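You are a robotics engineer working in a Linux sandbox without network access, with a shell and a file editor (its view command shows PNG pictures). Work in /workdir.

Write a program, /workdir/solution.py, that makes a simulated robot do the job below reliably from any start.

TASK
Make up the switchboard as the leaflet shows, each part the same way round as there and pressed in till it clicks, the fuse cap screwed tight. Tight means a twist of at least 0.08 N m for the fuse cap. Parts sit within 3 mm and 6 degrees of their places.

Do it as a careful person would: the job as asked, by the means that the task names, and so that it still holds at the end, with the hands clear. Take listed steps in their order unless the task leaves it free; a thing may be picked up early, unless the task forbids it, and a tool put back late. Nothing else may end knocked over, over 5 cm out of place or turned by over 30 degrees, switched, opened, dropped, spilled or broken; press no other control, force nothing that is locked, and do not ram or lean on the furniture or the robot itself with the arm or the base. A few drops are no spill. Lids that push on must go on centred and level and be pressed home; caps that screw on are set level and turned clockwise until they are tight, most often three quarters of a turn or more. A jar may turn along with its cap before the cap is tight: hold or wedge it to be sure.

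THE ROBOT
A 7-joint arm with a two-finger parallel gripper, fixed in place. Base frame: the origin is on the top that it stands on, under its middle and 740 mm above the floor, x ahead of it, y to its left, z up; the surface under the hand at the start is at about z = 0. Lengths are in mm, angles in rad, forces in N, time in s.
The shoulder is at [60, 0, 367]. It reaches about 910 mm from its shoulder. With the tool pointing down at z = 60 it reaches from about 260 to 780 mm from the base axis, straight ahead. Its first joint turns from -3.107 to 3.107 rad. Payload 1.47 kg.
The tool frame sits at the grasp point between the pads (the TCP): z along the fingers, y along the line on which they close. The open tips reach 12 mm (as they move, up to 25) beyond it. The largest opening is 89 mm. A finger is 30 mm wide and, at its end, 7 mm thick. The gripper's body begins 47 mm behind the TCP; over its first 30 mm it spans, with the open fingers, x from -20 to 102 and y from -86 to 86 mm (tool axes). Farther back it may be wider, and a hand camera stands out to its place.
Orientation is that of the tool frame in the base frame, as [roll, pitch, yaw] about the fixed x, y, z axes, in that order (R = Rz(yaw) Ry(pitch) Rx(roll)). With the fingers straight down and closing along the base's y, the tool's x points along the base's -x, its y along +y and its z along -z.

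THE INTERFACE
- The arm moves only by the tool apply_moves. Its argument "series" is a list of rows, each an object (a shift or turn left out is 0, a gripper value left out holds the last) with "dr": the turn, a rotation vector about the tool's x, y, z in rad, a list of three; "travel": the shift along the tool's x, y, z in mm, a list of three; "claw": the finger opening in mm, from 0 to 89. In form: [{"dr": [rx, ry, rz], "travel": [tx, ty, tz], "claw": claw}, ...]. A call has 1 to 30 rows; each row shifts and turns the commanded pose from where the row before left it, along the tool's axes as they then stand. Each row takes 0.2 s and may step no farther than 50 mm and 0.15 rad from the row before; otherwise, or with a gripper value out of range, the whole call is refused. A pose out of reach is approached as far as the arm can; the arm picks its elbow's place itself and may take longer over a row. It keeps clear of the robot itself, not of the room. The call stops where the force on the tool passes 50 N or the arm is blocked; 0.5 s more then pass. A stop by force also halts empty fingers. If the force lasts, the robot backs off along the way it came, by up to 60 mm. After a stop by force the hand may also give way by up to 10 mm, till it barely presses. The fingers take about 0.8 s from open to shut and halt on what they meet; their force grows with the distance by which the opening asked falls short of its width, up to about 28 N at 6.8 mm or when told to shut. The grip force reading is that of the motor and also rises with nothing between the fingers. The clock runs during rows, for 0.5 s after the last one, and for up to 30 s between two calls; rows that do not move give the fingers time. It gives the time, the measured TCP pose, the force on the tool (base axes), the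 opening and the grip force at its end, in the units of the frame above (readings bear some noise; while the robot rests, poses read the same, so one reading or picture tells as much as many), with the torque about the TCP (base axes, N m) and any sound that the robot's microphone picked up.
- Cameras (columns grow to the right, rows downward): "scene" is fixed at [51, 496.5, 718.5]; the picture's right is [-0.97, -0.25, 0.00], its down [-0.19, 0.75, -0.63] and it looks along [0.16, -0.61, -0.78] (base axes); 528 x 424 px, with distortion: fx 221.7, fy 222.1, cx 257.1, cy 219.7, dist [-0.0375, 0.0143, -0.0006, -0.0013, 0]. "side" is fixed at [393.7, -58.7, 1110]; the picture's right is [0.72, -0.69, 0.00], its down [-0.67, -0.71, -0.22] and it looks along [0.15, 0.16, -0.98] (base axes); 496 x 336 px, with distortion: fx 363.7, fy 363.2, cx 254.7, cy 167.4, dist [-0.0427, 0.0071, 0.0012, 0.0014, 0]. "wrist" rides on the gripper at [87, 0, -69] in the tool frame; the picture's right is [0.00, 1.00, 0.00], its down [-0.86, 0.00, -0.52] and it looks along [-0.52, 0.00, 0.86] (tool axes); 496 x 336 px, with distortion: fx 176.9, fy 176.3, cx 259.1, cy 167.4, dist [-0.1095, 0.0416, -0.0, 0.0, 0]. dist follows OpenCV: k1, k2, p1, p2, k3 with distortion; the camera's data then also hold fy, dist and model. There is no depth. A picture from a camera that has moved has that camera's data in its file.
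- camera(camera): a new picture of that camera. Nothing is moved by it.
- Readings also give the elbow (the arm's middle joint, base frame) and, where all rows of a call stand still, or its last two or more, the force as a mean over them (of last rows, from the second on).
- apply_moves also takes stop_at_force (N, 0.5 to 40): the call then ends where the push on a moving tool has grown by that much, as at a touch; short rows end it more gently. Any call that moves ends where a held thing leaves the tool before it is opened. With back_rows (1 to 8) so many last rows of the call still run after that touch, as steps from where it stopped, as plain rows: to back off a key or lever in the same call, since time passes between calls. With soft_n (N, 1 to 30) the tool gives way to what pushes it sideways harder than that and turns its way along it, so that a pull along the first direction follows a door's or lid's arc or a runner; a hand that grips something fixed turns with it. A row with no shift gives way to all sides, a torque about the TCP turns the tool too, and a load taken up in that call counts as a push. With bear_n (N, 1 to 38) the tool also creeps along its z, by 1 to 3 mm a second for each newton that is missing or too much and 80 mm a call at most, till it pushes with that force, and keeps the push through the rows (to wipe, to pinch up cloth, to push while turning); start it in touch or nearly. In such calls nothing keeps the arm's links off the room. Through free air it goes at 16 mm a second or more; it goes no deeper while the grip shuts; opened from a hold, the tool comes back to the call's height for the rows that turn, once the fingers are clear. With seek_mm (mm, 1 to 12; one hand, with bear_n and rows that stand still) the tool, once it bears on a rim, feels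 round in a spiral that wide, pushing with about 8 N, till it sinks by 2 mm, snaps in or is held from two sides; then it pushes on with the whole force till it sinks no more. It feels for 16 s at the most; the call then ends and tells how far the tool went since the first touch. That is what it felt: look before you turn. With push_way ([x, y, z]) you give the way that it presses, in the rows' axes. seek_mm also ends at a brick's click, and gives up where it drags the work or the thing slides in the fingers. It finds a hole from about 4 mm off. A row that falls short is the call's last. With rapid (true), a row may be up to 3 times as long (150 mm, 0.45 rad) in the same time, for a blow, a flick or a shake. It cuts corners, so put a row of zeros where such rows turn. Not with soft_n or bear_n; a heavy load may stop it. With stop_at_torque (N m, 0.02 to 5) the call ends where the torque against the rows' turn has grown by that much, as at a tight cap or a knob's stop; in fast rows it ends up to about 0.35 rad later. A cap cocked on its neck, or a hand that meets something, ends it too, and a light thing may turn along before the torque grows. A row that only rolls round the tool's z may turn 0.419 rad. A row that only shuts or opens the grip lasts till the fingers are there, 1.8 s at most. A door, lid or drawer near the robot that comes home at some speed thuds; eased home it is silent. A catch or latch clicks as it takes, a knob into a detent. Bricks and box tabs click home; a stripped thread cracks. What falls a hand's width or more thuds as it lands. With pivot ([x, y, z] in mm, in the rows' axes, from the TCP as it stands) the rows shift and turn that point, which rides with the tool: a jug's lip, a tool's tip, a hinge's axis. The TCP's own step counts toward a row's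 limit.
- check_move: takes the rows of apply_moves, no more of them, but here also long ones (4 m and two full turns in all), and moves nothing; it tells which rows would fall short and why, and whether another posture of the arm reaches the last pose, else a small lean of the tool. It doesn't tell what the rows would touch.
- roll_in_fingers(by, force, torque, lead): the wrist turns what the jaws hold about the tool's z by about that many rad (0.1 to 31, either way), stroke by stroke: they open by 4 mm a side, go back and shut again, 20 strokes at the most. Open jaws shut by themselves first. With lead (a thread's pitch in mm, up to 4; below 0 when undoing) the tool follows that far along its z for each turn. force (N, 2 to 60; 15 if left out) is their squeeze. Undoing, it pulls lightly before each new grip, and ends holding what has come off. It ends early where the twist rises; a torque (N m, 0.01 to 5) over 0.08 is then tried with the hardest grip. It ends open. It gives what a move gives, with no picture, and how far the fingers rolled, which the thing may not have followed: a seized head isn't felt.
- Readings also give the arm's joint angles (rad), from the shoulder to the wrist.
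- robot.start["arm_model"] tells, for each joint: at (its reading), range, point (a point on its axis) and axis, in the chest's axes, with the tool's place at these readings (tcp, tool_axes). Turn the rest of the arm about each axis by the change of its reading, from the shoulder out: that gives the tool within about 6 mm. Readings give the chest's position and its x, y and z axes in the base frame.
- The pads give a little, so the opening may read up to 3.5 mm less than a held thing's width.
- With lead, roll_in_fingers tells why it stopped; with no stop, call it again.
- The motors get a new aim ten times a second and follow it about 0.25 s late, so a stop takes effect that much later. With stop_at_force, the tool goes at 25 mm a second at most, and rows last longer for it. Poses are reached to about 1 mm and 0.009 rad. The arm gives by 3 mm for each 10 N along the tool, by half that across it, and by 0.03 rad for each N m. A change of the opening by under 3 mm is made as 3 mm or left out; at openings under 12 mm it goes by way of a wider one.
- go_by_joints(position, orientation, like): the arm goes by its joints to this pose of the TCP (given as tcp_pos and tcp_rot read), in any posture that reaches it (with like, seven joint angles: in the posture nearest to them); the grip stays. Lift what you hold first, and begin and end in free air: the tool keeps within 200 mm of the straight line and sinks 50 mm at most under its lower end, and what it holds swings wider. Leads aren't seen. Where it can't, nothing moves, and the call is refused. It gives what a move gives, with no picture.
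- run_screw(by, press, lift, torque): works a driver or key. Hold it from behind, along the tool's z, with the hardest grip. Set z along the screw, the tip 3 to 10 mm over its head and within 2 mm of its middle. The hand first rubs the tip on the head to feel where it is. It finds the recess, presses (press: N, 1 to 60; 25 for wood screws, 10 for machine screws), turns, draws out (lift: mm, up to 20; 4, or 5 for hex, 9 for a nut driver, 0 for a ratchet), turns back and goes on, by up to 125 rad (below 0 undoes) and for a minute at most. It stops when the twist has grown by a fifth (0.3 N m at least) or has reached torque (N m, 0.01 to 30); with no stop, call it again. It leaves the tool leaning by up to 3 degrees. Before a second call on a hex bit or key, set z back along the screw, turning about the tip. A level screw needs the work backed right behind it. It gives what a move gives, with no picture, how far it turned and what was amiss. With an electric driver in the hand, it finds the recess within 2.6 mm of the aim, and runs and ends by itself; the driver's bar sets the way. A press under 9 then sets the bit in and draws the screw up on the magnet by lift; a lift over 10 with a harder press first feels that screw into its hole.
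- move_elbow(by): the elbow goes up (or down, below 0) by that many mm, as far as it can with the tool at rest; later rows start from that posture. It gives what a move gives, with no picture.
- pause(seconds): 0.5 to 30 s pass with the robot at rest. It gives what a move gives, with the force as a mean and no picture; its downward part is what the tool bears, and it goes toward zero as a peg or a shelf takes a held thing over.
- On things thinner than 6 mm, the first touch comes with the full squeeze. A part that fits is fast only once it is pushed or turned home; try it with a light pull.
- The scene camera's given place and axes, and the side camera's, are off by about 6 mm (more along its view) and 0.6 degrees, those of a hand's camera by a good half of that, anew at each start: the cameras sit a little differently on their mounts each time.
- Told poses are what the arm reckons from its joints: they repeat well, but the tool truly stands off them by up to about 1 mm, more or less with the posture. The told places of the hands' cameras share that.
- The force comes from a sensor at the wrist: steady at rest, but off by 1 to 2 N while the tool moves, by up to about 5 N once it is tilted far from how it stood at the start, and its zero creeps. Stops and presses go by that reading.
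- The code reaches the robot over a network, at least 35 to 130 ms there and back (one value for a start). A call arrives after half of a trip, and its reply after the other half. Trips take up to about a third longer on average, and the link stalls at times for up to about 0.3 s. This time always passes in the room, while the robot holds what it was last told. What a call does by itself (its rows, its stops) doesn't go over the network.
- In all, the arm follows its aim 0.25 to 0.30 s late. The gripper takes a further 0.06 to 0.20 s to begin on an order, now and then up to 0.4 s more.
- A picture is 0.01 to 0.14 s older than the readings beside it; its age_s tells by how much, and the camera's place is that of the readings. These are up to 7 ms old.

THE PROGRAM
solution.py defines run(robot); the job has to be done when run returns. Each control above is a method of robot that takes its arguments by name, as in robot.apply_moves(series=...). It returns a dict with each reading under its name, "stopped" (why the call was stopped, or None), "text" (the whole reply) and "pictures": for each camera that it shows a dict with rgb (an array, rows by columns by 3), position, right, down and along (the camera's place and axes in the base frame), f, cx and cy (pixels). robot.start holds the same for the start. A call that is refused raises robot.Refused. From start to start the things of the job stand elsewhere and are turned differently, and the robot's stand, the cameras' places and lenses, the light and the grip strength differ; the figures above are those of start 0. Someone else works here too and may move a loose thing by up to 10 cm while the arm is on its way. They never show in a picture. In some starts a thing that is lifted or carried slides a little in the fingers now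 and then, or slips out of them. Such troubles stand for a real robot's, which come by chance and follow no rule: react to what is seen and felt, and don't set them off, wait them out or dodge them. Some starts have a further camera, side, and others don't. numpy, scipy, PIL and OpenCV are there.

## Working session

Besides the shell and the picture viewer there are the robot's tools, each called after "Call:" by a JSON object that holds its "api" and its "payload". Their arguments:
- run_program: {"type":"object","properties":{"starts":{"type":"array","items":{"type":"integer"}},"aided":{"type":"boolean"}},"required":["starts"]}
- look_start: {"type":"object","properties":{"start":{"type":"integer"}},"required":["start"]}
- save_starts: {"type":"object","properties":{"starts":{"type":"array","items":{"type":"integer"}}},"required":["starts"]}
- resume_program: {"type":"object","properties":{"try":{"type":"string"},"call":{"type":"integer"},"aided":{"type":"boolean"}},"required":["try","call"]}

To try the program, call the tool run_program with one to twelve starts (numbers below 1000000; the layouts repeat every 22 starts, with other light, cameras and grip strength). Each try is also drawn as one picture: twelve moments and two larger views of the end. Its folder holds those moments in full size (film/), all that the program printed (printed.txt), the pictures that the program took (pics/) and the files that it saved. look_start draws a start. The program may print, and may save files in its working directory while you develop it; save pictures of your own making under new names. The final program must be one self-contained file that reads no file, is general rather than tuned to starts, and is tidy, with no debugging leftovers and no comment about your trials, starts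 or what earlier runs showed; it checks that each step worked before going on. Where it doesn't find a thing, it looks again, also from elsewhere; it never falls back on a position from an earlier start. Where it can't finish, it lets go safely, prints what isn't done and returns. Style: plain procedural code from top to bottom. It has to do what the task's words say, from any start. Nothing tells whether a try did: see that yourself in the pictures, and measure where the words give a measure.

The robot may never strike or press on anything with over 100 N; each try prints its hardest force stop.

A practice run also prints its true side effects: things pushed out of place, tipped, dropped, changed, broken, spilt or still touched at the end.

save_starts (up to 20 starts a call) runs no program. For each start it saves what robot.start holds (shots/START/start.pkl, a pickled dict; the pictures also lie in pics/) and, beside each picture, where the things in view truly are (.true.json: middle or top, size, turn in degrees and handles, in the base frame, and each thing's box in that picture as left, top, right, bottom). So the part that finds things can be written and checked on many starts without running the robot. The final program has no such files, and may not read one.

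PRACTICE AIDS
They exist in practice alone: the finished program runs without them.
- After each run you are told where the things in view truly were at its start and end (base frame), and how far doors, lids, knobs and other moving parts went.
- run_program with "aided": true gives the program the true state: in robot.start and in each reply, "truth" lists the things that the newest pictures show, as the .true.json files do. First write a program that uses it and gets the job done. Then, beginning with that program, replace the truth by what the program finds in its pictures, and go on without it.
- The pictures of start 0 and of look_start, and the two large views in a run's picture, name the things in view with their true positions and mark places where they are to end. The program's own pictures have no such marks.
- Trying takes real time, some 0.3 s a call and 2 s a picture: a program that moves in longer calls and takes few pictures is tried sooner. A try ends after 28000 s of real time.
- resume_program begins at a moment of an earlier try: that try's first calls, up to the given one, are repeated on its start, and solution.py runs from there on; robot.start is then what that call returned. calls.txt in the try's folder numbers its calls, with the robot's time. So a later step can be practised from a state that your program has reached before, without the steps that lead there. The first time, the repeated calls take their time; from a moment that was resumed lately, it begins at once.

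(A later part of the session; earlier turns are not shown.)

```bash
cd /workdir; cat dev/p3_colour.py dev/p4_find.py
```

```text
# ---------------------------------------------------------------- matching by colour

BINS = 48


def learn_colours(gain):
    """Tabulates how well each pixel colour suits each stuff, for a camera with these gains."""
    axis = (np.arange(BINS, dtype=np.float32) + .5) * 16 / BINS
    cube = np.array(np.meshgrid(axis, axis, axis, indexing='ij')).reshape(3, -1)
    slack, table = (.2 + .016 * cube.mean(0)) ** 2, []
    for name, shades in SHADES:
        grey, squares = shades.mean(1)[:, None], []
        for vividness in (.87, 1, 1.13) if name in ('mat', 'wood') else (.55, .7, .85, 1, 1.12, 1.24):
            line = np.sqrt(np.clip((grey + vividness * (shades - grey)) * gain, 0, 255)).astype(np.float32)
            for a, b in zip(line, line[1:]):
                off, way = cube - a[:, None], b - a
                share = np.clip(way @ off / (way @ way + 1e-6), 0, 1)
                squares.append(((off - way[:, None] * share) ** 2).sum(0))
        length = np.linalg.norm(np.diff(np.sqrt(shades), axis=0), axis=1).sum()
        table.append(-2.5 * np.log1p(np.min(squares, axis=0) / slack / 3) - .5 * np.log(length + 1))
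    CAMERA['suits'], CAMERA['gain'] = np.array(table, np.float32), gain


def colour_codes(view):
    level = (np.sqrt(np.clip(view['rgb'], 0, 255)) * BINS / 16).astype(np.int32)
    return (level[..., 0] * BINS + level[..., 1]) * BINS + level[..., 2]


def explain(view, known):
    """Notes for each pixel how well the known things or the bare table explain it, and how far it sees."""
    suits, code = CAMERA['suits'], colour_codes(view)
    near, faces, stuffs, owners = trace(eye_of(view), known + view['hand'])
    names = np.array([name for name, _ in known + view['hand']] + ['table'])[owners]
    usual = np.maximum(suits[[STUFF['mat'], STUFF['wood']]].max(0), suits[[STUFF['mat'] + 2, STUFF['wood'] + 2]].max(0) - 1)[code]
    for stuff in set(stuffs) - {STUFF[name] + k for name in ('mat', 'wood') for k in range(3)}:
        there = cv2.dilate(np.uint8(stuffs == stuff)[faces], np.ones((5, 5))) > 0
        shaded = stuff + (stuff == STUFF['cream'] and len(WORLD['fitted']) > 2)
        usual[there] = np.maximum(usual[there], suits[stuff:shaded + 1, code[there]].max(0))
    blind = cv2.dilate(np.uint8(np.isin(names, ('leaflet', 'stand')))[faces], np.ones((7, 7))) > 0
    usual[blind] = suits.max(0)[code[blind]]
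    view.update(code=code, usual=usual, range=view['inside'] * (5 + 1 / np.maximum(cv2.dilate(near, np.ones((3, 3))), 1e-4)))


def lookup(view, points):
    """The pixels at which points show, as flat indices, and whether they are in sight."""
    eye = eye_of(view)
    local = (points - eye[0].astype(np.float32)) @ eye[1].astype(np.float32)
    scale = np.float32(CAMERA['f']) / np.maximum(local[..., 2], 5)
    u, v = (np.clip(local[..., k] * scale + (SIZE[k] / 2 + .5), 0, SIZE[k] - 1).astype(np.int32) for k in (0, 1))
    index = v * SIZE[0] + u
    return index, (local[..., 2] > 5) & (local[..., 2] < view['range'].take(index))


def likeness(model, positions, rotations, views):
    """For many poses of a model: by how much it explains the views better than what is known, in mm2."""
    rotations = rotations.transpose(0, 2, 1).astype(np.float32)
    points, normals = model[:, :3] @ rotations + positions[:, None].astype(np.float32), model[:, 3:6] @ rotations
    rows = (model[:, 7].astype(np.int32) + slant_of(normals[..., 2])) * BINS ** 3
    total = 0
    for view in views:
        sight = eye_of(view)[0].astype(np.float32) - points
        facing = np.einsum('ijk,ijk->ij', sight, normals).clip(0) / np.sqrt(np.einsum('ijk,ijk->ij', sight, sight))
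        index, seen = lookup(view, points)
        gain = CAMERA['suits'].take(rows + view['code'].take(index)) - view['usual'].take(index)
        total = total + (gain.clip(-2.5, 2.5) * facing * seen) @ model[:, 6]
    return total / len(views)


def climb(score, state, spread_by, rounds, count=100):
    """Cross-entropy search for the state with the highest score."""
    state, spread_by = np.array(state, float), np.array(spread_by, float)
    for _ in range(rounds):
        tries = state + RANDOM.normal(size=(count, len(state))) * spread_by
        tries[0] = state
        best = tries[np.argsort(-score(tries))[:count // 8]]
        state, spread_by = best.mean(0), .7 * best.std(0) + .3 * spread_by
    return score(state[None])[0], state


# ---------------------------------------------------------------- matching by drawing

def blur(image, width):
    return cv2.GaussianBlur(image, (0, 0), width).reshape(image.shape)


def compare(view, name, pose):
    """Draws a part, each face in the shade that suits the view best.

    Returns the fine detail of the picture there, what the drawing leaves of it, and how the drawing changes with the pose.
    """
    eye, fine = eye_of(view), 3
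    spots = project(eye, carry(pose, corners_in(name)))
    left, top, right, bottom = window = np.r_[spots.min(0) - 5, spots.max(0) + 6].clip(0, SIZE * 2).astype(int)
    if min(right - left, bottom - top) < 8:
        return np.zeros(0), np.zeros(0), np.zeros((6, 0))
    near, faces, stuffs, _ = trace(eye, [(name, pose)], window, fine)
    picture, (v, u) = view['rgb'][top:bottom, left:right], np.mgrid[top:bottom, left:right]
    cells = np.arange(u.size).reshape(u.shape).repeat(fine, 0).repeat(fine, 1)
    cover = np.bincount((cells * len(stuffs) + faces).ravel(), minlength=u.size * len(stuffs))
    cover = blur(np.float32(cover / fine ** 2).reshape(*u.shape, -1), .62)
    depth = 1 / np.maximum(cv2.dilate(near, np.ones((13, 13)))[1::fine, 1::fine], 1e-4)
    bare = np.float32(cover[..., :1] > .97)
    behind = blur(picture * bare, 1.2) / (blur(bare, 1.2) + 1e-9)
    used = (bare[..., 0] == 0) & (depth < view['range'][top:bottom, left:right].clip(0, 2000))
    shares, rest = cover[used][:, 1:], (picture - cover[..., :1] * behind)[used]
    nominal = np.array([np.mean(shades[:3], 0) for _, shades in SHADES])[stuffs[1:]] * CAMERA['gain']
    shades = np.linalg.solve(shares.T @ shares + .2 * np.eye(len(nominal)), shares.T @ rest + .2 * nominal)
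    drawing = np.float32(cover[..., :1] * behind + cover[..., 1:] @ shades)
    x, y = (u - SIZE[0] / 2) / CAMERA['f'], (v - SIZE[1] / 2) / CAMERA['f']
    arm = np.dstack([x, y, 1 + 0 * x]) * depth[..., None] @ eye[1].T + eye[0] - carry(pose, centre_of(name))
    arm *= used[..., None]
    slope_v, slope_u = (np.gradient(drawing, axis=k) - cover[..., :1] * np.gradient(behind, axis=k) for k in (0, 1))
    pull = np.stack([slope_u, slope_v, -slope_u * x[..., None] - slope_v * y[..., None]], -1) @ eye[1].T
    pull *= (-CAMERA['f'] / depth)[..., None, None]
    slopes = np.concatenate([pull, np.cross(arm[:, :, None], pull) / 20], -1).reshape(*u.shape, 18)
    stack, mask = np.float32(np.dstack([picture, picture - drawing, slopes])), np.float32(used[..., None])
    detail = (stack - blur(stack * mask, 2.5) / (blur(mask, 2.5) + 1e-9))[used]
    return detail[:, :3].ravel(), detail[:, 3:6].ravel(), detail[:, 6:].reshape(-1, 6).T


def align(views, name, pose, play, axes=np.eye(3), rounds=7):
    """Moves a part till its drawing matches the views. Returns the pose and the share of detail that it explains.

    play tells how far it may shift and turn (in 0.05 rad) along and about the axes.
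    """
    frame_of = np.kron(np.eye(2), axes)
    springs, moved, centre = frame_of @ np.diag(1 / np.square(play)) @ frame_of.T, np.zeros(6), centre_of(name)
    for _ in range(rounds):
        detail, miss, slopes = (np.concatenate(parts, -1) for parts in zip(*[compare(view, name, pose) for view in views]))
        if len(miss) < 90:
            return pose, 0.
        scale = 4 + 2 * np.median(abs(miss))
        weighted = slopes / (scale ** 2 + miss ** 2 / 4) / 10
        step = np.linalg.solve(weighted @ slopes.T + springs, weighted @ miss - springs @ moved)
        step *= min(1.2, 1.5 / abs(step).max())
        rotation = turn(step[3:] / 20) @ pose[1]
        pose, moved = (carry(pose, centre) + step[:3] - rotation @ centre, rotation), moved + step
        if abs(step).max() < .04:
            break
    return pose, 1 - (abs(miss) ** 1.5).sum() / (abs(detail) ** 1.5).sum()

# ---------------------------------------------------------------- finding the kit and its parts

WORLD = {'things': [], 'fitted': [], 'open': []}
FLOOR = (-640, -400, 640, 330)
RESTS = [turn(v) for v in ((0, 0, 0), (0, np.pi / 2, 0), (0, -np.pi / 2, 0), (np.pi / 2, 0, 0), (-np.pi / 2, 0, 0), (0, np.pi, 0))]
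SIZES = {name: 1.3 * cv2.contourArea(np.float32(pieces[0][1])) for name, pieces in SHAPES.items()}
HOMES = {'grid': placed(-255, 127, 19), 'face plate': placed(255, 127, 24)}


def spins(angles):
    return Rotation.from_rotvec(np.outer(angles, UP)).as_matrix()


def find_kit(view):
    """The kit's likeliest pose in a wide view, with how well it matches."""
    view.update(code=colour_codes(view), range=view['free'] * 1500.)
    view['usual'] = CAMERA['suits'].max(0)[view['code']] - 1.2
    patches = [('cream', 0, 0, 57, 100, 60), ('grey', -255, 127, 32, 100, 8), ('gold', 255, 127, 32, 100, 8),
               *[(stuff, x, y, 32, 100, 4) for stuff, x in (('grey', -255), ('gold', 255)) for y in (62, 192)],
               ('mat', 0, 150, 12, 110, 35), ('mat', -270, -50, 12, 100, 50), ('mat', 270, -50, 12, 100, 50),
               ('wood', 0, -170, 0, 300, 35)]
    model = np.array([(x + a * (2 * u - 1), y + b * (2 * v - 1), z, 0, 0, 1, 1, STUFF[stuff])
                      for stuff, x, y, z, a, b in patches for u in spread(7, 1) for v in spread(b, 20)], np.float32)

    def score(states):
        return likeness(model, states * (1, 1, 0), spins(states[:, 2]), [view])

    spots = np.mgrid[-300:900:22, -800:800:22, 57:58].reshape(3, -1).T.astype(np.float32)
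    index, seen = lookup(view, spots)
    pale = cv2.blur(np.float32(CAMERA['suits'][STUFF['cream'], view['code']] > view['usual']), (11, 11))
    spots = spots[seen & (pale.take(index) > .6) & (np.hypot(spots[:, 0], spots[:, 1]) < 850)]
    states = np.array([(x, y, yaw) for x, y, _ in spots for yaw in np.arange(0, 2 * np.pi, .11)]).reshape(-1, 3)
    if not len(states):
        return 0, None
    scores = np.concatenate([score(batch) for batch in np.array_split(states, 1 + len(states) // 2000)])
    match, state = max((climb(score, states[k], (12, 12, .06), 6) for k in np.argsort(-scores)[:8]), key=lambda found: found[0])
    return match, placed(*state[:2], 0, state[2])


def sharpen_kit(kit, views):
    """Moves the kit's pose till the box, the grid and the plate cover their pixels."""
    rows = [surface('box', 10)] + [surface(name, 7) + np.r_[home[0], np.zeros(5)] for name, home in HOMES.items()]
    model = np.vstack([part[part[:, 5] > -.5] for part in rows]).astype(np.float32)
    for view in views:
        explain(view, [])
    _, state = climb(lambda states: likeness(model, states * (1, 1, 0), spins(states[:, 2]), views),
                     (*kit[0][:2], yaw_of(kit)), (18, 18, .05), 8, 64)
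    return placed(*state[:2], 0, state[2])


def set_kit(kit):
    WORLD['kit'] = WORLD['board'] = kit
    leaflet = chain(kit, (np.array([0., 215, 0]), turn((-np.pi / 6, 0, 0))))
    WORLD['fixed'] = [('box', kit), ('mat', kit), ('stand', placed()), ('leaflet', leaflet)]
    WORLD['bounds'] = [('table', kit), ('walls', kit), ('box margin', kit), ('easel', leaflet)]


def known(but=None):
    """All things whose places are known, as (name, pose)."""
    fitted = [(name, chain(WORLD['board'], place)) for name, place in WORLD['fitted']]
    return WORLD['fixed'] + fitted + [(thing['name'], thing['pose']) for thing in WORLD['things'] if thing is not but]


def height_map(things):
    """The top of what stands at each mm of the kit's frame."""
    heights, slabs = np.zeros((FLOOR[3] - FLOOR[1], FLOOR[2] - FLOOR[0]), np.float32), []
    for name, pose in things:
        if name not in ('leaflet', 'stand'):
            slabs += [carry(chain(inverse(WORLD['kit']), pose), corners_of(piece)) for piece in SHAPES[name]]
    for corners in sorted(slabs, key=lambda corners: corners[:, 2].max()):
        cv2.fillConvexPoly(heights, cv2.convexHull(np.int32(np.round(corners[:, :2] - FLOOR[:2]))), float(corners[:, 2].max()))
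    return heights


def ground_under(heights, points):
    spots = (points[..., :2] - WORLD['kit'][0][:2]) @ WORLD['kit'][1][:2, :2] - FLOOR[:2] + .5
    return heights[spots[..., 1].astype(int).clip(0, heights.shape[0] - 1), spots[..., 0].astype(int).clip(0, heights.shape[1] - 1)]


def resting(name, heights, spots, rotations):
    """The positions at which a part, so turned and with its centre over these spots, touches the ground."""
    hull = np.vstack([surface(name, 7)[:, :3], *[corners_of(piece) for piece in SHAPES[name][:2]]])
    positions = np.c_[spots, np.zeros(len(spots))] - rotations @ centre_of(name)
    points = hull @ rotations.transpose(0, 2, 1) + positions[:, None]
    return positions + np.outer((ground_under(heights, points) - points[..., 2]).max(1), UP)


def best_views(views, point, count):
    """The views that show a point best, and not all from one side."""
    ring = point + np.array([(0, 0, 10), (18, 0, 0), (-18, 0, 0), (0, 18, 0), (0, -18, 0)], np.float32)
    worth = [lookup(view, ring)[1].mean() ** 2 * (eye_of(view)[0] - point)[2] / np.linalg.norm(eye_of(view)[0] - point) ** 2.5
             for view in views]
    return [views[k] for k in np.argsort(worth)[::-1][:count] if worth[k] > .25 * max(worth)]


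def strange_spots(views, heights, margin):
    """Places where something unexplained stands in all the views that show them, largest first."""
    x, y = np.mgrid[-490 - margin:490 + margin:2.5, -240 - margin:212 + margin:2.5]
    points = carry(WORLD['kit'], np.stack([x, y, 0 * x], -1))
    points[..., 2] = ground_under(heights, points) + 7
    points, strange, weight = points.astype(np.float32), 0, 1e-3
    made = np.maximum(*[CAMERA['suits'][k:STUFF['glass']:3].max(0) for k in (0, 2)])
    for view in views:
        index, seen = lookup(view, points)
        sight = eye_of(view)[0] - points
        worth = seen * (250 * sight[..., 2] / (sight ** 2).sum(-1)) ** 3
        strange, weight = strange + worth * (made[view['code']] > view['usual'] + .3).take(index), weight + worth
    possible = (y < np.where(abs(x) < 260, 207, 330)) & (np.hypot(points[..., 0], points[..., 1]) > 140)
    solid = (ndimage.uniform_filter(strange / weight, 3) > .65) & (weight > .15) & possible
    inner = ndimage.gaussian_filter(ndimage.distance_transform_edt(solid), 1.5)
    spots = []
    while inner.max() > .9 and len(spots) < 40:
        peak = np.unravel_index(inner.argmax(), inner.shape)
        apart_by = np.hypot(x - x[peak], y - y[peak])
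        mass = inner ** 2 * (apart_by < 20)
        spots.append(np.tensordot(mass, points, 2) / mass.sum())
        inner[apart_by < 16 + 3 * inner[peak]] = 0
    return spots


def settle(name, views, heights, spot, rotation, play=(4, 4, .2, .2, .2), rounds=6, gap=5):
    """Improves a guess at how a part lies. Returns its likeness and pose."""
    def poses(states):
        rotations = Rotation.from_rotvec(states[:, 2:]).as_matrix() @ rotation
        return resting(name, heights, states[:, :2], rotations), rotations

    def score(states):
        positions, rotations = poses(states)
        return likeness(surface(name, gap), positions, rotations, views) - 15 * (positions + rotations @ centre_of(name))[:, 2]

    _, state = climb(score, (*spot[:2], 0, 0, 0), play, rounds, 80)
    positions, rotations = poses(state[None])
    return likeness_at(name, (positions[0], rotations[0]), views), (positions[0], rotations[0])


def guesses(names, views, heights, spot):
    """The likeliest ways in which parts of these names could lie at a spot, as (likeness, pose, name)."""
    around = spins(np.arange(16) * np.pi / 8 + RANDOM.random())
    slope = np.cross(ground_under(heights, spot + 36 * around[:, :, 0]).clip(0, 14) @ around[:, :, 0], UP)
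    lies = [(np.eye(3), rest) for rest in RESTS]
    if np.linalg.norm(slope) > 14:
        lies += [(turn(slope / np.linalg.norm(slope) * angle), RESTS[0]) for angle in (.4, .8, -.4, -.8)]
    rough, shifts = [], np.tile([(0, 0, 0), (6, 0, 0), (-6, 0, 0), (0, 6, 0), (0, -6, 0)], (16, 1))
    for name, (k, (tip, rest)) in itertools.product(names, enumerate(lies)):
        if name not in ROUND or k not in (2, 3, 4, 5):
            rotations = np.repeat(tip @ around @ rest, 5, 0)
            along = rotations[:, :, 0] * np.tile((0, 9, -9, 18, -18), 16)[:, None]
            spots = (spot + (along if name.endswith('bar') else shifts))[:, :2]
            scores = likeness(surface(name, 7), resting(name, heights, spots, rotations), rotations, views)
            rough.append((scores.max() + (200 if k == 0 else 0), name, spots[scores.argmax()], rotations[scores.argmax()]))
    rough.sort(key=lambda guess: -guess[0])
    rough = [guess for guess in rough if guess[1] not in ROUND][:6] + [guess for guess in rough if guess[1] in ROUND][:3]
    found = [(*settle(name, views, heights, start, rotation), name) for _, name, start, rotation in rough]
    return sorted(found, key=lambda guess: -guess[0])


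def look_alikes(name):
    """The shifts and turns after which a part looks nearly the same."""
    if name.endswith('bar'):
        return [placed(x) for x in (0, -10.5, 10.5)]
    if name in ROUND:
        return [placed(), (2 * centre_of(name), RESTS[5])]
    count = 4 if name in ('fan regulator', 'socket', 'charger') else 2 if name.endswith(('switch', 'push')) else 1
    return [placed(yaw=2 * np.pi * k / count) for k in range(count)]


def marks_shown(name, pose, views):
    """How much darker a part's marks and holes show than the face round them, from 0 to 1; .2 if no view faces them."""
    ratios, cross = [], np.array([(1, 0), (0, 1), (-1, 0), (0, -1)])
    for (_, outline, low, high), view in itertools.product([piece for piece in SHAPES[name] if piece[0] == 'mark'], views):
        half = np.ptp(outline, axis=0) / 2
        points = carry(pose, np.c_[outline.mean(0) + np.vstack([cross * half * .4, cross * (half + 2.2)]), np.full(8, high)])
        sight = eye_of(view)[0] - points[0]
        if np.sign(low) * sight @ pose[1][:, 2] > .4 * np.linalg.norm(sight) and lookup(view, points)[1].all():
            shades = cv2.remap(view['rgb'], np.float32(project(eye_of(view), points))[None], None, cv2.INTER_LINEAR)[0].mean(1) + 5
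            ratios.append(shades[:4].mean() / np.median(shades[4:]))
    return 1 - np.mean(ratios) if ratios else .2


def grounded(name, pose, heights, eye):
    """A pose, slid along the line of sight till the part touches the ground."""
    sight = pose[0] - eye[0]
    for _ in range(4):
        rest = resting(name, heights, carry(pose, centre_of(name))[None, :2], pose[1][None])[0]
        pose = shifted(pose, sight / sight[2] * np.clip(.6 * (rest - pose[0])[2], -3, 3))
    return pose


def levelled(name, rotation):
    """The nearest turn in which a part lies on one of its flats, and how far off that is."""
    sides = [np.r_[-rotation[2, :2], 0] + 1e-9] if name in ROUND else [*np.eye(3)[:2], *-np.eye(3)[:2]]
    taper = .09 if size_of(name)[1] == 45 else 0
    normals = np.array([-UP, UP, *[side / np.linalg.norm(side) - taper * UP for side in sides]]) @ rotation.T
    lowest = normals[normals[:, 2].argmin()]
    angle, axis = np.arctan2(np.hypot(*lowest[:2]), -lowest[2]), np.cross(UP, lowest)
    return turn(axis * angle / (np.linalg.norm(axis) + 1e-9)) @ rotation, angle


def polish(name, views, heights, rough):
    """The exact pose of a part that lies about so, its marks the right way round, and how well it matches."""
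    if name in ROUND and rough[1][2, 2] < 0:
        rough = chain(rough, look_alikes(name)[1])
    fits, even = [], np.ptp(ground_under(heights, carry(rough, corners_in(name) * (1.2, 1.2, 1)))) < 1
    for pose in [chain(rough, change) for change in look_alikes(name)[:1 if name == 'fuse' else 4]]:
        level, off = levelled(name, pose[1])
        if off < .3:
            flat = resting(name, heights, carry(pose, centre_of(name))[None, :2], level[None])[0], level
            fits.append(align(views, name, flat, (3, 3, .2, .01, .01, 3), rounds=9))
        if off > .1:
            fit, share = align(views, name, pose, (3, 3, 1, 2, 2, 3), rounds=12)
            if len(views) == 1:
                fit, share = align(views, name, grounded(name, fit, heights, eye_of(views[0])), (3, 3, .2, 1, 1, 1))
            fits.append((fit, share - (.1 if even else .03)))
    return max(fits, key=lambda fit: fit[1] + .4 * marks_shown(name, fit[0], views))


def likeness_at(name, pose, views):
    return likeness(surface(name, 2), pose[0][None], pose[1][None], views)[0]


def identify(views, heights, spot, expected=None):
    """What could lie at a spot: for each likely name, how well it matches and its pose."""
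    settled = [thing['name'] for thing in named('fuse') if thing is not expected]
    names = sorted(set(WORLD['open']) - {*FRAMES, *settled})
    found = guesses(names, views, heights, spot) if views and names else []
    fits = [(expected['name'], *polish(expected['name'], views, heights, expected['pose']))] if expected and found else []
    for match, rough, name in found:
        if match > max(.1 * SIZES[name], .7 * found[0][0]) and not any(
                share > .72 and SIZES[other] == SIZES[name] for other, _, share in fits):
            fits.append((name, *polish(name, views, heights, rough)))
    if not fits:
        return {}
    first, pose, _ = max(fits, key=lambda fit: fit[2] + .5 * likeness_at(*fit[:2], views) / max(found[0][0], 1))
    for name in names:
        if name != first and SIZES[name] == SIZES[first] and likeness_at(name, pose, views) > .65 * likeness_at(first, pose, views):
            fits.append((name, *polish(name, views, heights, pose)))
    matches, options = [likeness_at(name, pose, views) for name, pose, _ in fits], {}
    for (name, pose, share), match in zip(fits, matches):
        quality = share + .3 * min(match / SIZES[name], 1.5) + .5 * match / max(*matches, found[0][0], 1)
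        if share > .4 and quality > options.get(name, (1.15,))[0]:
            options[name] = quality, pose
    if not options and expected and fits[0][2] > .6 and matches[0] > 0:
        options[fits[0][0]] = 1.15, fits[0][1]
    return options


def tumbled(name, views, spot):
    """Searches the board round a spot for a part in any attitude, wedged in a window or not. Gives the same as identify."""
    centre, found = centre_of(name), []

    def score(centres, rotations):
        return likeness(surface(name, 2 if name == 'fuse' else 6), centres - rotations @ centre, rotations, views)

    rotations = Rotation.random(24000, RANDOM).as_matrix()
    rotations[::2] = spins(RANDOM.uniform(0, 7, 12000)) @ np.array(RESTS * 2000)
    centres = np.r_[spot[:2], 72] + RANDOM.normal(size=(24000, 3)) * (12, 12, 4) + UP * size_of(name).min() / 3
    scores = np.concatenate([score(centres[k:k + 2000], rotations[k:k + 2000]) for k in range(0, 24000, 2000)])
    for k in np.argsort(-scores)[:16]:
        match, state = climb(lambda states: score(states[:, :3], Rotation.from_rotvec(states[:, 3:]).as_matrix() @ rotations[k]),
                             (*centres[k], 0, 0, 0), (4, 4, 3, .2, .2, .2), 8, 80)
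        rotation = turn(state[3:]) @ rotations[k]
        found.append((match, (state[:3] - rotation @ centre, rotation)))
    found.sort(key=lambda guess: -guess[0])
    fits = [align(views, name, chain(rough, change), (3, 3, 3, 3, 3, 3), rounds=12)
            for _, rough in found[:6] for change in look_alikes(name)]
    qualities = [share + .4 * marks_shown(name, pose, views) + .5 * min(likeness_at(name, pose, views) / SIZES[name], 1)
                 for pose, share in fits]
    log('tumbled', np.round([m for m, _ in found[:6]]), ['%.2f %.2f' % (fits[k][1], qualities[k]) for k in np.argsort(qualities)[::-1][:4]])  # dev
    pose, share = fits[np.argmax(qualities)]
    return {name: (1 + share, pose)} if share > .45 else {}


def named(name):
    return [thing for thing in WORLD['things'] if thing['name'] == name]


def assign():
    """Gives each thing the name that suits it, so that no name is used more often than it is wanted."""
    things, names = WORLD['things'], WORLD['open']
    table = np.array([[thing['options'].get(name, (0,))[0] for name in names] for thing in things]).reshape(len(things), len(names))
    WORLD['things'] = []
    for row, column in zip(*optimize.linear_sum_assignment(table, maximize=True)):
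        if table[row, column] > 0:
            thing = things[row]
            if thing.get('name') != names[column]:
                thing.update(name=names[column], pose=thing['options'][names[column]][1])
            WORLD['things'].append(thing)


def add_thing(options):
    """Enters a thing, unless a better match already stands in its place."""
    name = max(options, key=lambda name: options[name][0])
    new = {'name': name, 'pose': options[name][1], 'options': options}
    for thing in WORLD['things']:
        if thing['name'] not in FRAMES and np.linalg.norm(middle_of(thing) - middle_of(new)) < 17:
            if max(quality for quality, _ in thing['options'].values()) < options[name][0]:
                thing.update(new)
            return
    WORLD['things'].append(new)


def middle_of(thing):
    return carry(thing['pose'], centre_of(thing['name']))


def discover(views, margin=0):
    """Enters the parts that the views show and that are not yet known. Returns the spots that stay unexplained."""
    for view in views:
        explain(view, known())
    heights, left = height_map(known()), []
    for spot in strange_spots(views, heights, margin):
        inside = [depth_in(piece, carry(inverse(thing['pose']), [spot]))[0] > -8
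                  for thing in WORLD['things'] if thing['name'] not in FRAMES for piece in SHAPES[thing['name']]]
        if not any(inside):
            options = identify(best_views(views, spot, 3), heights, spot)
            if options:
                add_thing(options)
            else:
                left.append(spot)
    assign()
    return left
```

```bash
cd /workdir; cat dev/p5_room.py dev/p6_grips.py dev/p7_move.py
```

```text
# ---------------------------------------------------------------- reach and room

ARM = {}
STEERED = [0, 1, 3, 4, 5, 6]


def read_arm(start):
    model, chest = start['arm_model'], (np.array(start['chest position']), np.array(start['chest axes']).T)
    axes, limits = np.array(model['axis']) @ chest[1].T, np.array(model['range']) + (.08, -.08)
    limits[3, 0] = .6
    ARM.update(at=np.array(model['at']), limits=limits, points=carry(chest, model['point']),
               axes=axes / np.linalg.norm(axes, axis=1)[:, None],
               tool=chain(chest, (np.array(model['tcp']), Rotation.from_matrix(np.array(model['tool_axes']).T).as_matrix())))


def forward(joints):
    """The tool's pose at these joint angles, and a point on each joint's axis and its direction."""
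    link, points, axes = placed(), [], []
    for point, axis, angle in zip(ARM['points'], ARM['axes'], joints - ARM['at']):
        points.append(link[1] @ point + link[0])
        axes.append(link[1] @ axis)
        rotation = turn(axis * angle)
        link = chain(link, (point - rotation @ point, rotation))
    return chain(link, ARM['tool']), np.array(points), np.array(axes)


def bearing(point):
    """The direction in which a point lies from the shoulder, and how far out."""
    x, y = (point - ARM['points'][0])[:2]
    return np.arctan2(y, x), np.hypot(x, y)


def joints_for(pose, seed=None):
    """Joint angles with the elbow straight up that bring the tool to a pose, or None."""
    position, axes = pose
    if seed is None:
        way, spin = bearing(position - 167 * axes[:, 2])[0], np.arctan2(axes[1, 0] + axes[0, 1], axes[0, 0] - axes[1, 1])
        seed = way, .2, 0, 1.8, 0, 1.2, (way - spin + np.pi) % (2 * np.pi) - np.pi
    joints = np.array(seed, float)
    for _ in range(25):
        tool, points, ways = forward(joints)
        miss = np.r_[(position - tool[0]) / 300, cv2.Rodrigues(axes @ tool[1].T)[0].ravel()]
        if np.linalg.norm(miss) < 1e-3:
            return joints
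        slopes = np.vstack([np.cross(ways, tool[0] - points).T / 300, ways.T])[:, STEERED]
        step = np.linalg.solve(slopes.T @ slopes + 1e-3 * np.eye(6), slopes.T @ miss)
        joints[STEERED] += step * min(1, .5 / abs(step).max())
        joints = joints.clip(*ARM['limits'].T)
    return None


def own_boxes(name):
    """Boxes that enclose a shape, each as rows of its three axes, its centre and its half sizes."""
    if (name, 'boxes') not in MODELS:
        boxes = []
        for _, outline, low, high in SHAPES[name]:
            centre, half = (*outline.mean(0), (low + high) / 2), np.r_[np.ptp(outline, axis=0), high - low] / 2
            if len(outline) > 8:
                boxes += [np.vstack([turn(UP * k * np.pi / 4), centre, half * (1, .42, 1)]) for k in range(4)]
            elif high - low > .6:
                boxes.append(np.vstack([np.eye(3), centre, half]))
        MODELS[name, 'boxes'] = np.array(boxes)
    return MODELS[name, 'boxes']


def solids(things):
    """The enclosing boxes of (name, pose) pairs."""
    rows = []
    for name, pose in things:
        boxes = own_boxes(name).copy()
        boxes[:, :4] = boxes[:, :4] @ pose[1].T
        boxes[:, 3] += pose[0]
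        rows.append(boxes)
    return np.concatenate(rows)


def hand(tool, opening):
    return solids(fingers(tool, opening) + [('palm', tool)])


def forearm(joints):
    points = forward(joints)[1]
    return solids([('link', (spot, WORLD['kit'][1])) for spot in np.linspace(points[3], points[4], 4)[2:]])


def obstacles(but=None):
    return solids(known(but) + WORLD['bounds'])


def gaps(ours, theirs, shifts, enough=12.):
    """The least distance between two sets of boxes for each shift of the first: at most enough, below 0 where they meet."""
    offsets = np.einsum('jak,ijk->ija', theirs[:, :3], ours[:, None, 3] - theirs[:, 3])
    distances = (abs(offsets) - theirs[:, 4]).max(2) - np.linalg.norm(ours[:, 4], axis=1)[:, None]
    rows, columns = np.nonzero(distances < enough + np.linalg.norm(shifts, axis=1).max())
    a, b = ours[rows], theirs[columns]
    ways = np.concatenate([a[:, :3], b[:, :3], np.cross(a[:, :3, None], b[:, None, :3]).reshape(-1, 9, 3)], 1)
    lengths = np.linalg.norm(ways, axis=2, keepdims=True)
    ways = np.where(lengths > 1e-3, ways / (lengths + 1e-9), a[:, :1])
    spans = sum(abs(ways @ box[:, :3].transpose(0, 2, 1)) @ box[:, 4, :, None] for box in (a, b))
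    return (abs(ways @ (a - b)[:, 3, :, None] + ways @ shifts.T) - spans).max(1).min(0, initial=enough)


def gap(ours, theirs, enough=12.):
    return gaps(ours, theirs, np.zeros((1, 3)), enough)[0]


def view_pose(target, distance, spin=0.):
    """Joint angles from which the wrist camera looks at a point, or None."""
    way = bearing(target)[0]
    for lean in (0, .2, -.2, .4, -.4, .6, -.6, .8, 1.):
        axes = turn(UP * way) @ turn((0, -lean, 0)) @ down(spin)
        tool = target - axes @ ((87, 0, -69) + distance * np.array([-.24, 0, .97])), axes
        joints = joints_for(tool)
        if joints is None or not .7 < joints[3] < 2.8 or gap(hand(tool, 89), solids([('stand', placed())]), 45) < 40:
            continue
        if 'kit' not in WORLD or gap(np.vstack([hand(tool, 89), forearm(joints)]), obstacles(), 25) > 20:
            return joints
    return None

# ---------------------------------------------------------------- choosing grips

STANDOFF = 50
SLIDES = np.array([(side, 0, depth) for side in range(-14, 15, 2) for depth in np.arange(-7, 13, 1.25)])


def size_of(name):
    """The size of the piece by which a part is gripped."""
    return np.ptp(corners_of(SHAPES[name][0]), axis=0)


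def grip_at(width, yaw, x, y, tips, lean=0.):
    """A grip from above, the fingertips at that height: the tool's pose on the part, and the width."""
    axes = turn((0, lean, 0)) @ down(yaw)
    return (np.array([x, y, tips]) - axes[:, 2] * fingertip(width), axes), width


def fitting_grips(name):
    """The grips in which a part can be fitted, each after its cost."""
    width, ends = size_of(name)[1], (0, np.pi)
    if name == 'grid':
        return [*[(1 + row / 34, *grip_at(50, yaw + np.pi / 2, 0, row, 3)) for yaw in ends for row in (-34, 34)],
                *[(3, *grip_at(width, yaw, 70, 0, 3)) for yaw in ends]]
    if name == 'face plate':
        return [(abs(x) / 150 + 5 * abs(lean), *grip_at(width, yaw, x, 0, 2 + 15 * abs(lean), lean))
                for yaw in ends for x in (-67, 0, 67) for lean in (0, -.12, .12, -.24, .24)]
    if name.endswith('bar'):
        return [(abs(x) / 10, *grip_at(width, yaw, x, 0, 5)) for yaw in ends for x in (0, -8, 8)]
    if name in ROUND:
        return [(0, *grip_at(width, yaw, 0, 0, 25 if name == 'fuse' else 4)) for yaw in np.arange(12) * np.pi / 6]
    return [(abs(x) / 20, *grip_at(width, yaw, x, 0, 24.5)) for yaw in ends for x in (0, 5, -5)]


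def lowest_lift(place, grip, width, others):
    """How far above its place a held part must stay, for the hand to clear what is there."""
    lifts = np.arange(-1.5, 20, .5)
    room = np.minimum(*[gaps(hand(chain(place, grip), opening), others, np.outer(lifts, UP)) for opening in (width - 1.5, width + 7)])
    return lifts[room > .4].min(initial=99)


def room_for(thing, tool, width, others, shifts):
    """For each shift of a grip: how much room the fingers have at their best opening, and that opening."""
    own, openings = solids([(thing['name'], thing['pose'])]), np.minimum(width + np.array([6, 10, 17, 28]), 88)
    rooms = np.array([np.minimum(gaps(hand(tool, opening), others, shifts), gaps(hand(tool, opening), own, shifts) - 1)
                      for opening in openings]).round(1)
    return np.minimum(rooms.max(0), gaps(hand(tool, width), others, shifts) + .5), openings[rooms.clip(None, 6).argmax(0)]


def way_in(thing, tool, width, part, others, least=1.3):
    """How the hand gets to a grip and away with the part: a plan with its cost, or None."""
    (room,), (opening,) = room_for(thing, tool, width, others, np.zeros((1, 3)))
    joints = joints_for(tool) if room > least else None
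    for way in (UP - tool[1][:, 2], -tool[1][:, 2]) if joints is not None else ():
        way = way / np.linalg.norm(way)
        hover = joints_for(shifted(tool, way * STANDOFF), joints)
        path = np.outer((0, 10, 20, 35, STANDOFF), way)
        hand_gaps, part_gaps = (gaps(ours, others, path) for ours in (hand(tool, opening), solids([(thing['name'], part)])))
        if hover is None or abs(hover - joints).max() > .6 or gap(np.vstack([forearm(joints), forearm(hover)]), others) < 8:
            continue
        if hand_gaps.min() > least - .5 and part_gaps.min() > min(part_gaps[0], 0) - .5:
            tried = sum(distance < 10 and angle < .7 for distance, angle in (apart(tool, old) for old in thing.get('tried', [])))
            cost = .3 * max(4 - room, 0) + 2 * tried + 3 * max(.8 - joints[3], joints[3] - 2.95, 0)
            return {'cost': cost, 'tool': tool, 'width': width, 'opening': opening, 'way': way, 'hover': hover}
    return None


def fitting_plan(thing, place):
    """The best way to pick a part up so that it can be fitted at once, or None."""
    name, others, plans = thing['name'], obstacles(thing), []
    for cost, grip, width in fitting_grips(name) if name in FRAMES or tilt_of(thing['pose']) < .06 else ():
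        plan = way_in(thing, chain(thing['pose'], grip), width, thing['pose'], others)
        for spin in same_turns(name)[::2 if name in ROUND else 1] if plan else ():
            goal = chain(WORLD['board'], chain(place, placed(yaw=spin)))
            if name in ROUND and abs(chain(goal, grip)[1][:, 0] @ WORLD['board'][1][:, 0]) < .95:
                continue
            joints = joints_for(chain(shifted(goal, UP * 20), grip))
            if joints is not None:
                extra = .25 * lowest_lift(goal, grip, width, others) + .1 * abs(joints[6]) + .1 * abs(plan['hover'][6])
                plans.append({**plan, 'cost': plan['cost'] + cost + extra, 'grip': grip, 'spin': spin})
    return min((plan for plan in plans if plan['cost'] < 12), key=lambda plan: plan['cost'], default=None)


def approaches(thing):
    """The ways to come at a part: cost, the tool's axes on the part, width, and the turn that closing gives the part."""
    name, upward, ways = thing['name'], thing['pose'][1][2], []
    size = size_of(name)
    closings, skews = list(zip(np.eye(3)[:2], size)), (0, -.2, .2, -.4, .4)
    if name in ROUND and abs(upward[2]) > .8:
        closings, skews = [(axes[0], size[0]) for axes in spins(np.arange(12) * np.pi / 12)], (0,)
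    elif name in ROUND:
        closings = [(np.cross(upward, UP) / np.hypot(*upward[:2]), size[0]), (UP, size[2])]
    for (closing, width), sign, lean, skew in itertools.product(closings, (1, -1), np.arange(-7, 8) * .16, skews):
        if abs(closing @ upward) < .87 and width < 65:
            along = (closing @ upward) * closing - upward
            along = turn(closing * lean) @ along / np.linalg.norm(along)
            ways.append((along @ upward + 1 + 2.5 * abs(skew), np.c_[np.cross(sign * closing, along), sign * closing, along], width, skew))
    return sorted(ways, key=lambda way: way[0])


def hold_costs(name, axes):
    """For each slide of the fingertips from the middle of a part: a cost that grows as the pads cover less of it."""
    size = size_of(name) * np.where(abs(axes[:, 1]) > .9, 0, 1)
    if name in ROUND and not axes[2, 1]:
        size = size * UP
    patch = (np.array(list(itertools.product(*[spread(length, 1) for length in size]))) - .5) * size @ axes
    inside = np.minimum(15 - abs(patch[:, 0] - SLIDES[:, :1]), SLIDES[:, 2:] - patch[:, 2])
    covered = ((inside + .5) / 6.5).clip(0, 1).sum(1)
    return 4 / np.sqrt(covered + 1e-3) + .01 * np.hypot(SLIDES[:, 0], SLIDES[:, 2] - 9)


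def rests_for(name, axes):
    """The ways in which a part may be let go over flat ground, as (cost, pose over the origin)."""
    rests, closing = [], axes[:, 1]
    lies = RESTS[:5] if name not in ROUND or closing[2] else [RESTS[0], turn(closing * np.pi / 2), turn(-closing * np.pi / 2)]
    for k, lie in enumerate(lies):
        tool = lie @ axes
        for tip in (0, .1, .2, .35, .5)[:1 if k else 5 if name in ROUND else 3] if abs(tool[2, 1]) < .1 and tool[2, 2] < .2 else ():
            rotation = turn(-tool[:, 1] * tip * np.sign(tool[2, 0])) @ lie
            position = -rotation @ centre_of(name) * (1, 1, 0) - UP * (corners_in(name) @ rotation[2]).min()
            rests.append((4 * (k > 0) + 2 * tip + (1 + rotation[2] @ axes[:, 2]) / 2, (position, rotation)))
    return rests


def free_spots(thing):
    """Flat, clear places at an easy reach, the handiest first."""
    heights, spots = height_map(known(thing)), []
    patch = np.c_[np.mgrid[-44:45:4, -44:45:4].reshape(2, -1).T, np.zeros(23 * 23)]
    patch = patch[np.linalg.norm(patch, axis=1) < 45]
    for x, y in itertools.product(range(-380, 381, 20), (-230, -200, -165, -68, -30, 10, 130)):
        spot = carry(WORLD['kit'], (x, y, 0))
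        ground, reach = ground_under(heights, spot + patch), bearing(spot)[1]
        if np.ptp(ground) < .5 and ground[0] < 13 and 330 < reach < 620:
            cost = abs(reach - 460) + .3 * np.linalg.norm(spot - thing['pose'][0]) + .2 * (ground_under(heights, spot + 2 * patch) > 20).sum()
            spots.append((cost, spot + UP * ground[0]))
    return [spot for _, spot in sorted(spots, key=lambda spot: spot[0])]


def set_down_plan(thing, grip, width, rest, spots, others, least=1.3):
    """Where a held part can be set down in this rest, with the hand turned much as it took it: a plan, or None."""
    taken = chain(thing['pose'], grip)
    heading = yaw_of(taken) - bearing(taken[0])[0] - yaw_of(chain(rest, grip))
    for spin, spot in itertools.product((0, .6, -.6, 1.2, -1.2, 1.9, -1.9, 2.6, -2.6), spots[:6]):
        part = chain(placed(*spot, bearing(spot)[0] + heading + spin), rest)
        plan = way_in({'name': thing['name'], 'pose': part}, chain(part, grip), width, part, others, least)
        if plan and plan['cost'] < 2 / least ** 2 and plan['hover'][5] > -.6:
            return {**plan, 'part': part, 'ground': spot[2]}
    return None


def staging_plan(thing):
    """The best way to pick a part up so that it can be set down handier, upright if that can be, or None."""
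    name, others, spots, best = thing['name'], obstacles(thing), free_spots(thing), {'cost': 14}
    middle, table = middle_of(thing), solids([('table', placed())])
    for cost, axes, width, skew in approaches(thing):
        costs = cost + hold_costs(name, axes)
        grip = corners_of(SHAPES[name][0]).mean(0) - axes[:, 2] * fingertip(width), axes
        part = chain((middle, turn(UP * skew)), shifted(thing['pose'], -middle))
        tool, rests = chain(part, grip), rests_for(name, axes)
        if not rests or costs.min() + min(extra for extra, _ in rests) > best['cost'] - .1 or joints_for(tool) is None:
            continue
        room, _ = room_for(thing, tool, width, others, SLIDES @ tool[1].T)
        for extra, rest in rests if room.max() > 1.3 else ():
            low = chain(rest, grip)
            clear = gaps(hand(low, width), table, SLIDES @ low[1].T) > 2.5
            totals = np.where(clear & (room > 1.3), costs + extra + .3 * (4 - room).clip(0), 99)
            k = totals.argmin()
            slid = shifted(grip, axes @ SLIDES[k])
            plan = way_in(thing, chain(part, slid), width, part, others) if totals[k] < best['cost'] else None
            if plan and plan['cost'] + costs[k] + extra < best['cost'] and set_down_plan(thing, slid, width, rest, spots, others):
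                best = {**plan, 'cost': plan['cost'] + costs[k] + extra, 'grip': slid, 'rest': rest}
    return best if 'rest' in best else None

# ---------------------------------------------------------------- moving

NOW = {'held': None, 'clicks': 0}
STIFFNESS = 3.3


def note(reply):
    NOW.update(tool=(np.array(reply['tcp_pos']), Rotation.from_euler('xyz', reply['tcp_rot']).as_matrix()),
               joints=np.array(reply['joint angles']), force=np.array(reply['force']), opening=reply['opening'],
               stopped=reply['stopped'], clicks=NOW['clicks'] + any(sound in reply['text'] for sound in ('snap', 'click')))
    log_reply(reply)  # dev
    return reply


def act(rows, **options):
    return note(NOW['robot'].apply_moves(series=rows, **options))


def set_opening(opening):
    act([{'claw': float(np.clip(opening, 0, 89))}, {}])


def slide(goal, step=40, **options):
    """Moves the tool straight to a pose. Tells whether it got there unhindered."""
    position, axes = NOW['tool']
    twist, shift = turn_of(axes.T @ goal[1]), goal[0] - position
    count = min(int(max(np.linalg.norm(shift) / step, np.linalg.norm(twist) / .12)) + 1, 29)
    act([{'dr': list(twist / count), 'travel': list(shift / count @ axes @ turn(twist * k / count))} for k in range(count)] + [{}], **options)
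    return not NOW['stopped'] and apart(NOW['tool'], goal)[0] < 3


def reach(goal):
    """Moves the tool to a pose and takes out what it misses it by."""
    for _ in range(3):
        distance, angle = apart(NOW['tool'], goal)
        if distance > .3 or angle > .004:
            slide(goal)


def touch_down(depth):
    """Lowers the tool slowly by so much. Tells whether it met something."""
    slide(shifted(NOW['tool'], -UP * depth), 1.2, stop_at_force=3)
    return bool(NOW['stopped'])


def press(lowest, limit):
    """Pushes down step by step, giving way sideways, till a click, the force limit or the lowest height."""
    zero, clicks, load = NOW['force'], NOW['clicks'], np.zeros(3)
    for _ in range(30):
        left = NOW['tool'][0][2] - lowest
        if NOW['clicks'] > clicks or load[2] > limit or left < .4:
            break
        act([{'travel': list(np.r_[.1 * load[:2], -min(left + .3, 1.8 if load[2] > 4 else 3.5)] @ NOW['tool'][1])}, {}])
        load = NOW['force'] - zero
        log('~%.1f/%.0f,%.0f,%.0f' % (NOW['tool'][0][2] - lowest, *load), end=' ')  # dev
    NOW['depth'] = NOW['tool'][0][2]
    if load[2] > 3:
        act([{'travel': list(UP * load[2] / STIFFNESS @ NOW['tool'][1])}])
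    log('click' if NOW['clicks'] > clicks else 'no click')  # dev


def holding():
    return NOW['held'] is not None and abs(NOW['opening'] - NOW['width']) < 3.5


def held_pose(tool=None):
    return chain(tool or NOW['tool'], inverse(NOW['grip']))


def spare_room(route):
    """Whether the hand and its load stay clear of all things along a route of joint angles, and by how much more than need be."""
    path = np.vstack([np.linspace(a, b, 3 + int(abs(b - a).max() * 7)) for a, b in zip(route, route[1:])])
    tools, others = [forward(joints)[0] for joints in path], obstacles(NOW['held'])
    room = []
    for joints, tool in zip(path, tools):
        load = [solids([(NOW['held']['name'], held_pose(tool))])] if NOW['held'] else []
        room.append(gap(np.vstack([hand(tool, NOW['opening']), forearm(joints), *load]), others, 45))
    need = [room[end] - 2 + .15 * np.linalg.norm([tool[0] - tools[end][0] for tool in tools], axis=1) for end in (0, -1)]
    return min(room) > min(room[0], room[-1], 10) - 3, (room - np.minimum(np.minimum(*need), 42)).min()


def swing(joints, halvings=3):
    """Goes to these joint angles in one joint move; where that is refused, in shorter ones or straight."""
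    position, axes = forward(joints)[0]
    try:
        note(NOW['robot'].go_by_joints(position=list(position), orientation=list(Rotation.from_matrix(axes).as_euler('xyz')),
                                       like=list(joints)))
    except NOW['robot'].Refused:
        log('refused', NOW['joints'].round(2), joints.round(2), sys.exc_info()[1])  # dev
        if not halvings:
            slide((position, axes), 20, stop_at_force=10)
        elif swing((NOW['joints'] + joints) / 2, halvings - 1):
            swing(joints, halvings - 1)
    return not NOW['stopped'] and apart(NOW['tool'], (position, axes))[0] < 10


def fly(goal):
    """Goes to these joint angles, over all that is in the way. Tells whether it got there."""
    start, raised, best = NOW['joints'], -np.eye(7)[1], ((False, -np.inf), None)
    for stops in ([], *[[(start + goal) / 2 + raised * by] for by in (.2, .4)],
                  *[[start + raised * by, goal + raised * by] for by in (.2, .4, .7)]):
        if best[0] < (True, 0):
            best = max(best, (spare_room([start, *stops, goal]), stops), key=lambda option: option[0])
    (clear, _), stops = best
    log('fly %d %.0f%s' % (len(stops), best[0][1], '' if clear else ' UNSAFE'), end=' ')  # dev
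    for joints in [*stops, goal]:
        arrived = clear and swing(joints)
        if NOW['stopped'] or NOW['held'] and not holding():
            return False
    return arrived


def snapshot():
    act([{}])
    picture = NOW['robot'].camera(camera='wrist')['pictures']['wrist']  # final
    reply = NOW['robot'].camera(camera='wrist'); picture = reply['pictures']['wrist']; log_picture(picture, reply)  # dev
    return view_from(picture, NOW['tool'], NOW['opening'])


def tour(targets):
    """Views of (point, distance, spin) targets, as far as they can be had."""
    views = []
    for target, distance, spin in targets:
        joints = view_pose(np.array(target, float), distance, spin)
        if joints is not None and (fly if 'kit' in WORLD else swing)(joints):
            views.append(snapshot())
    return views
```

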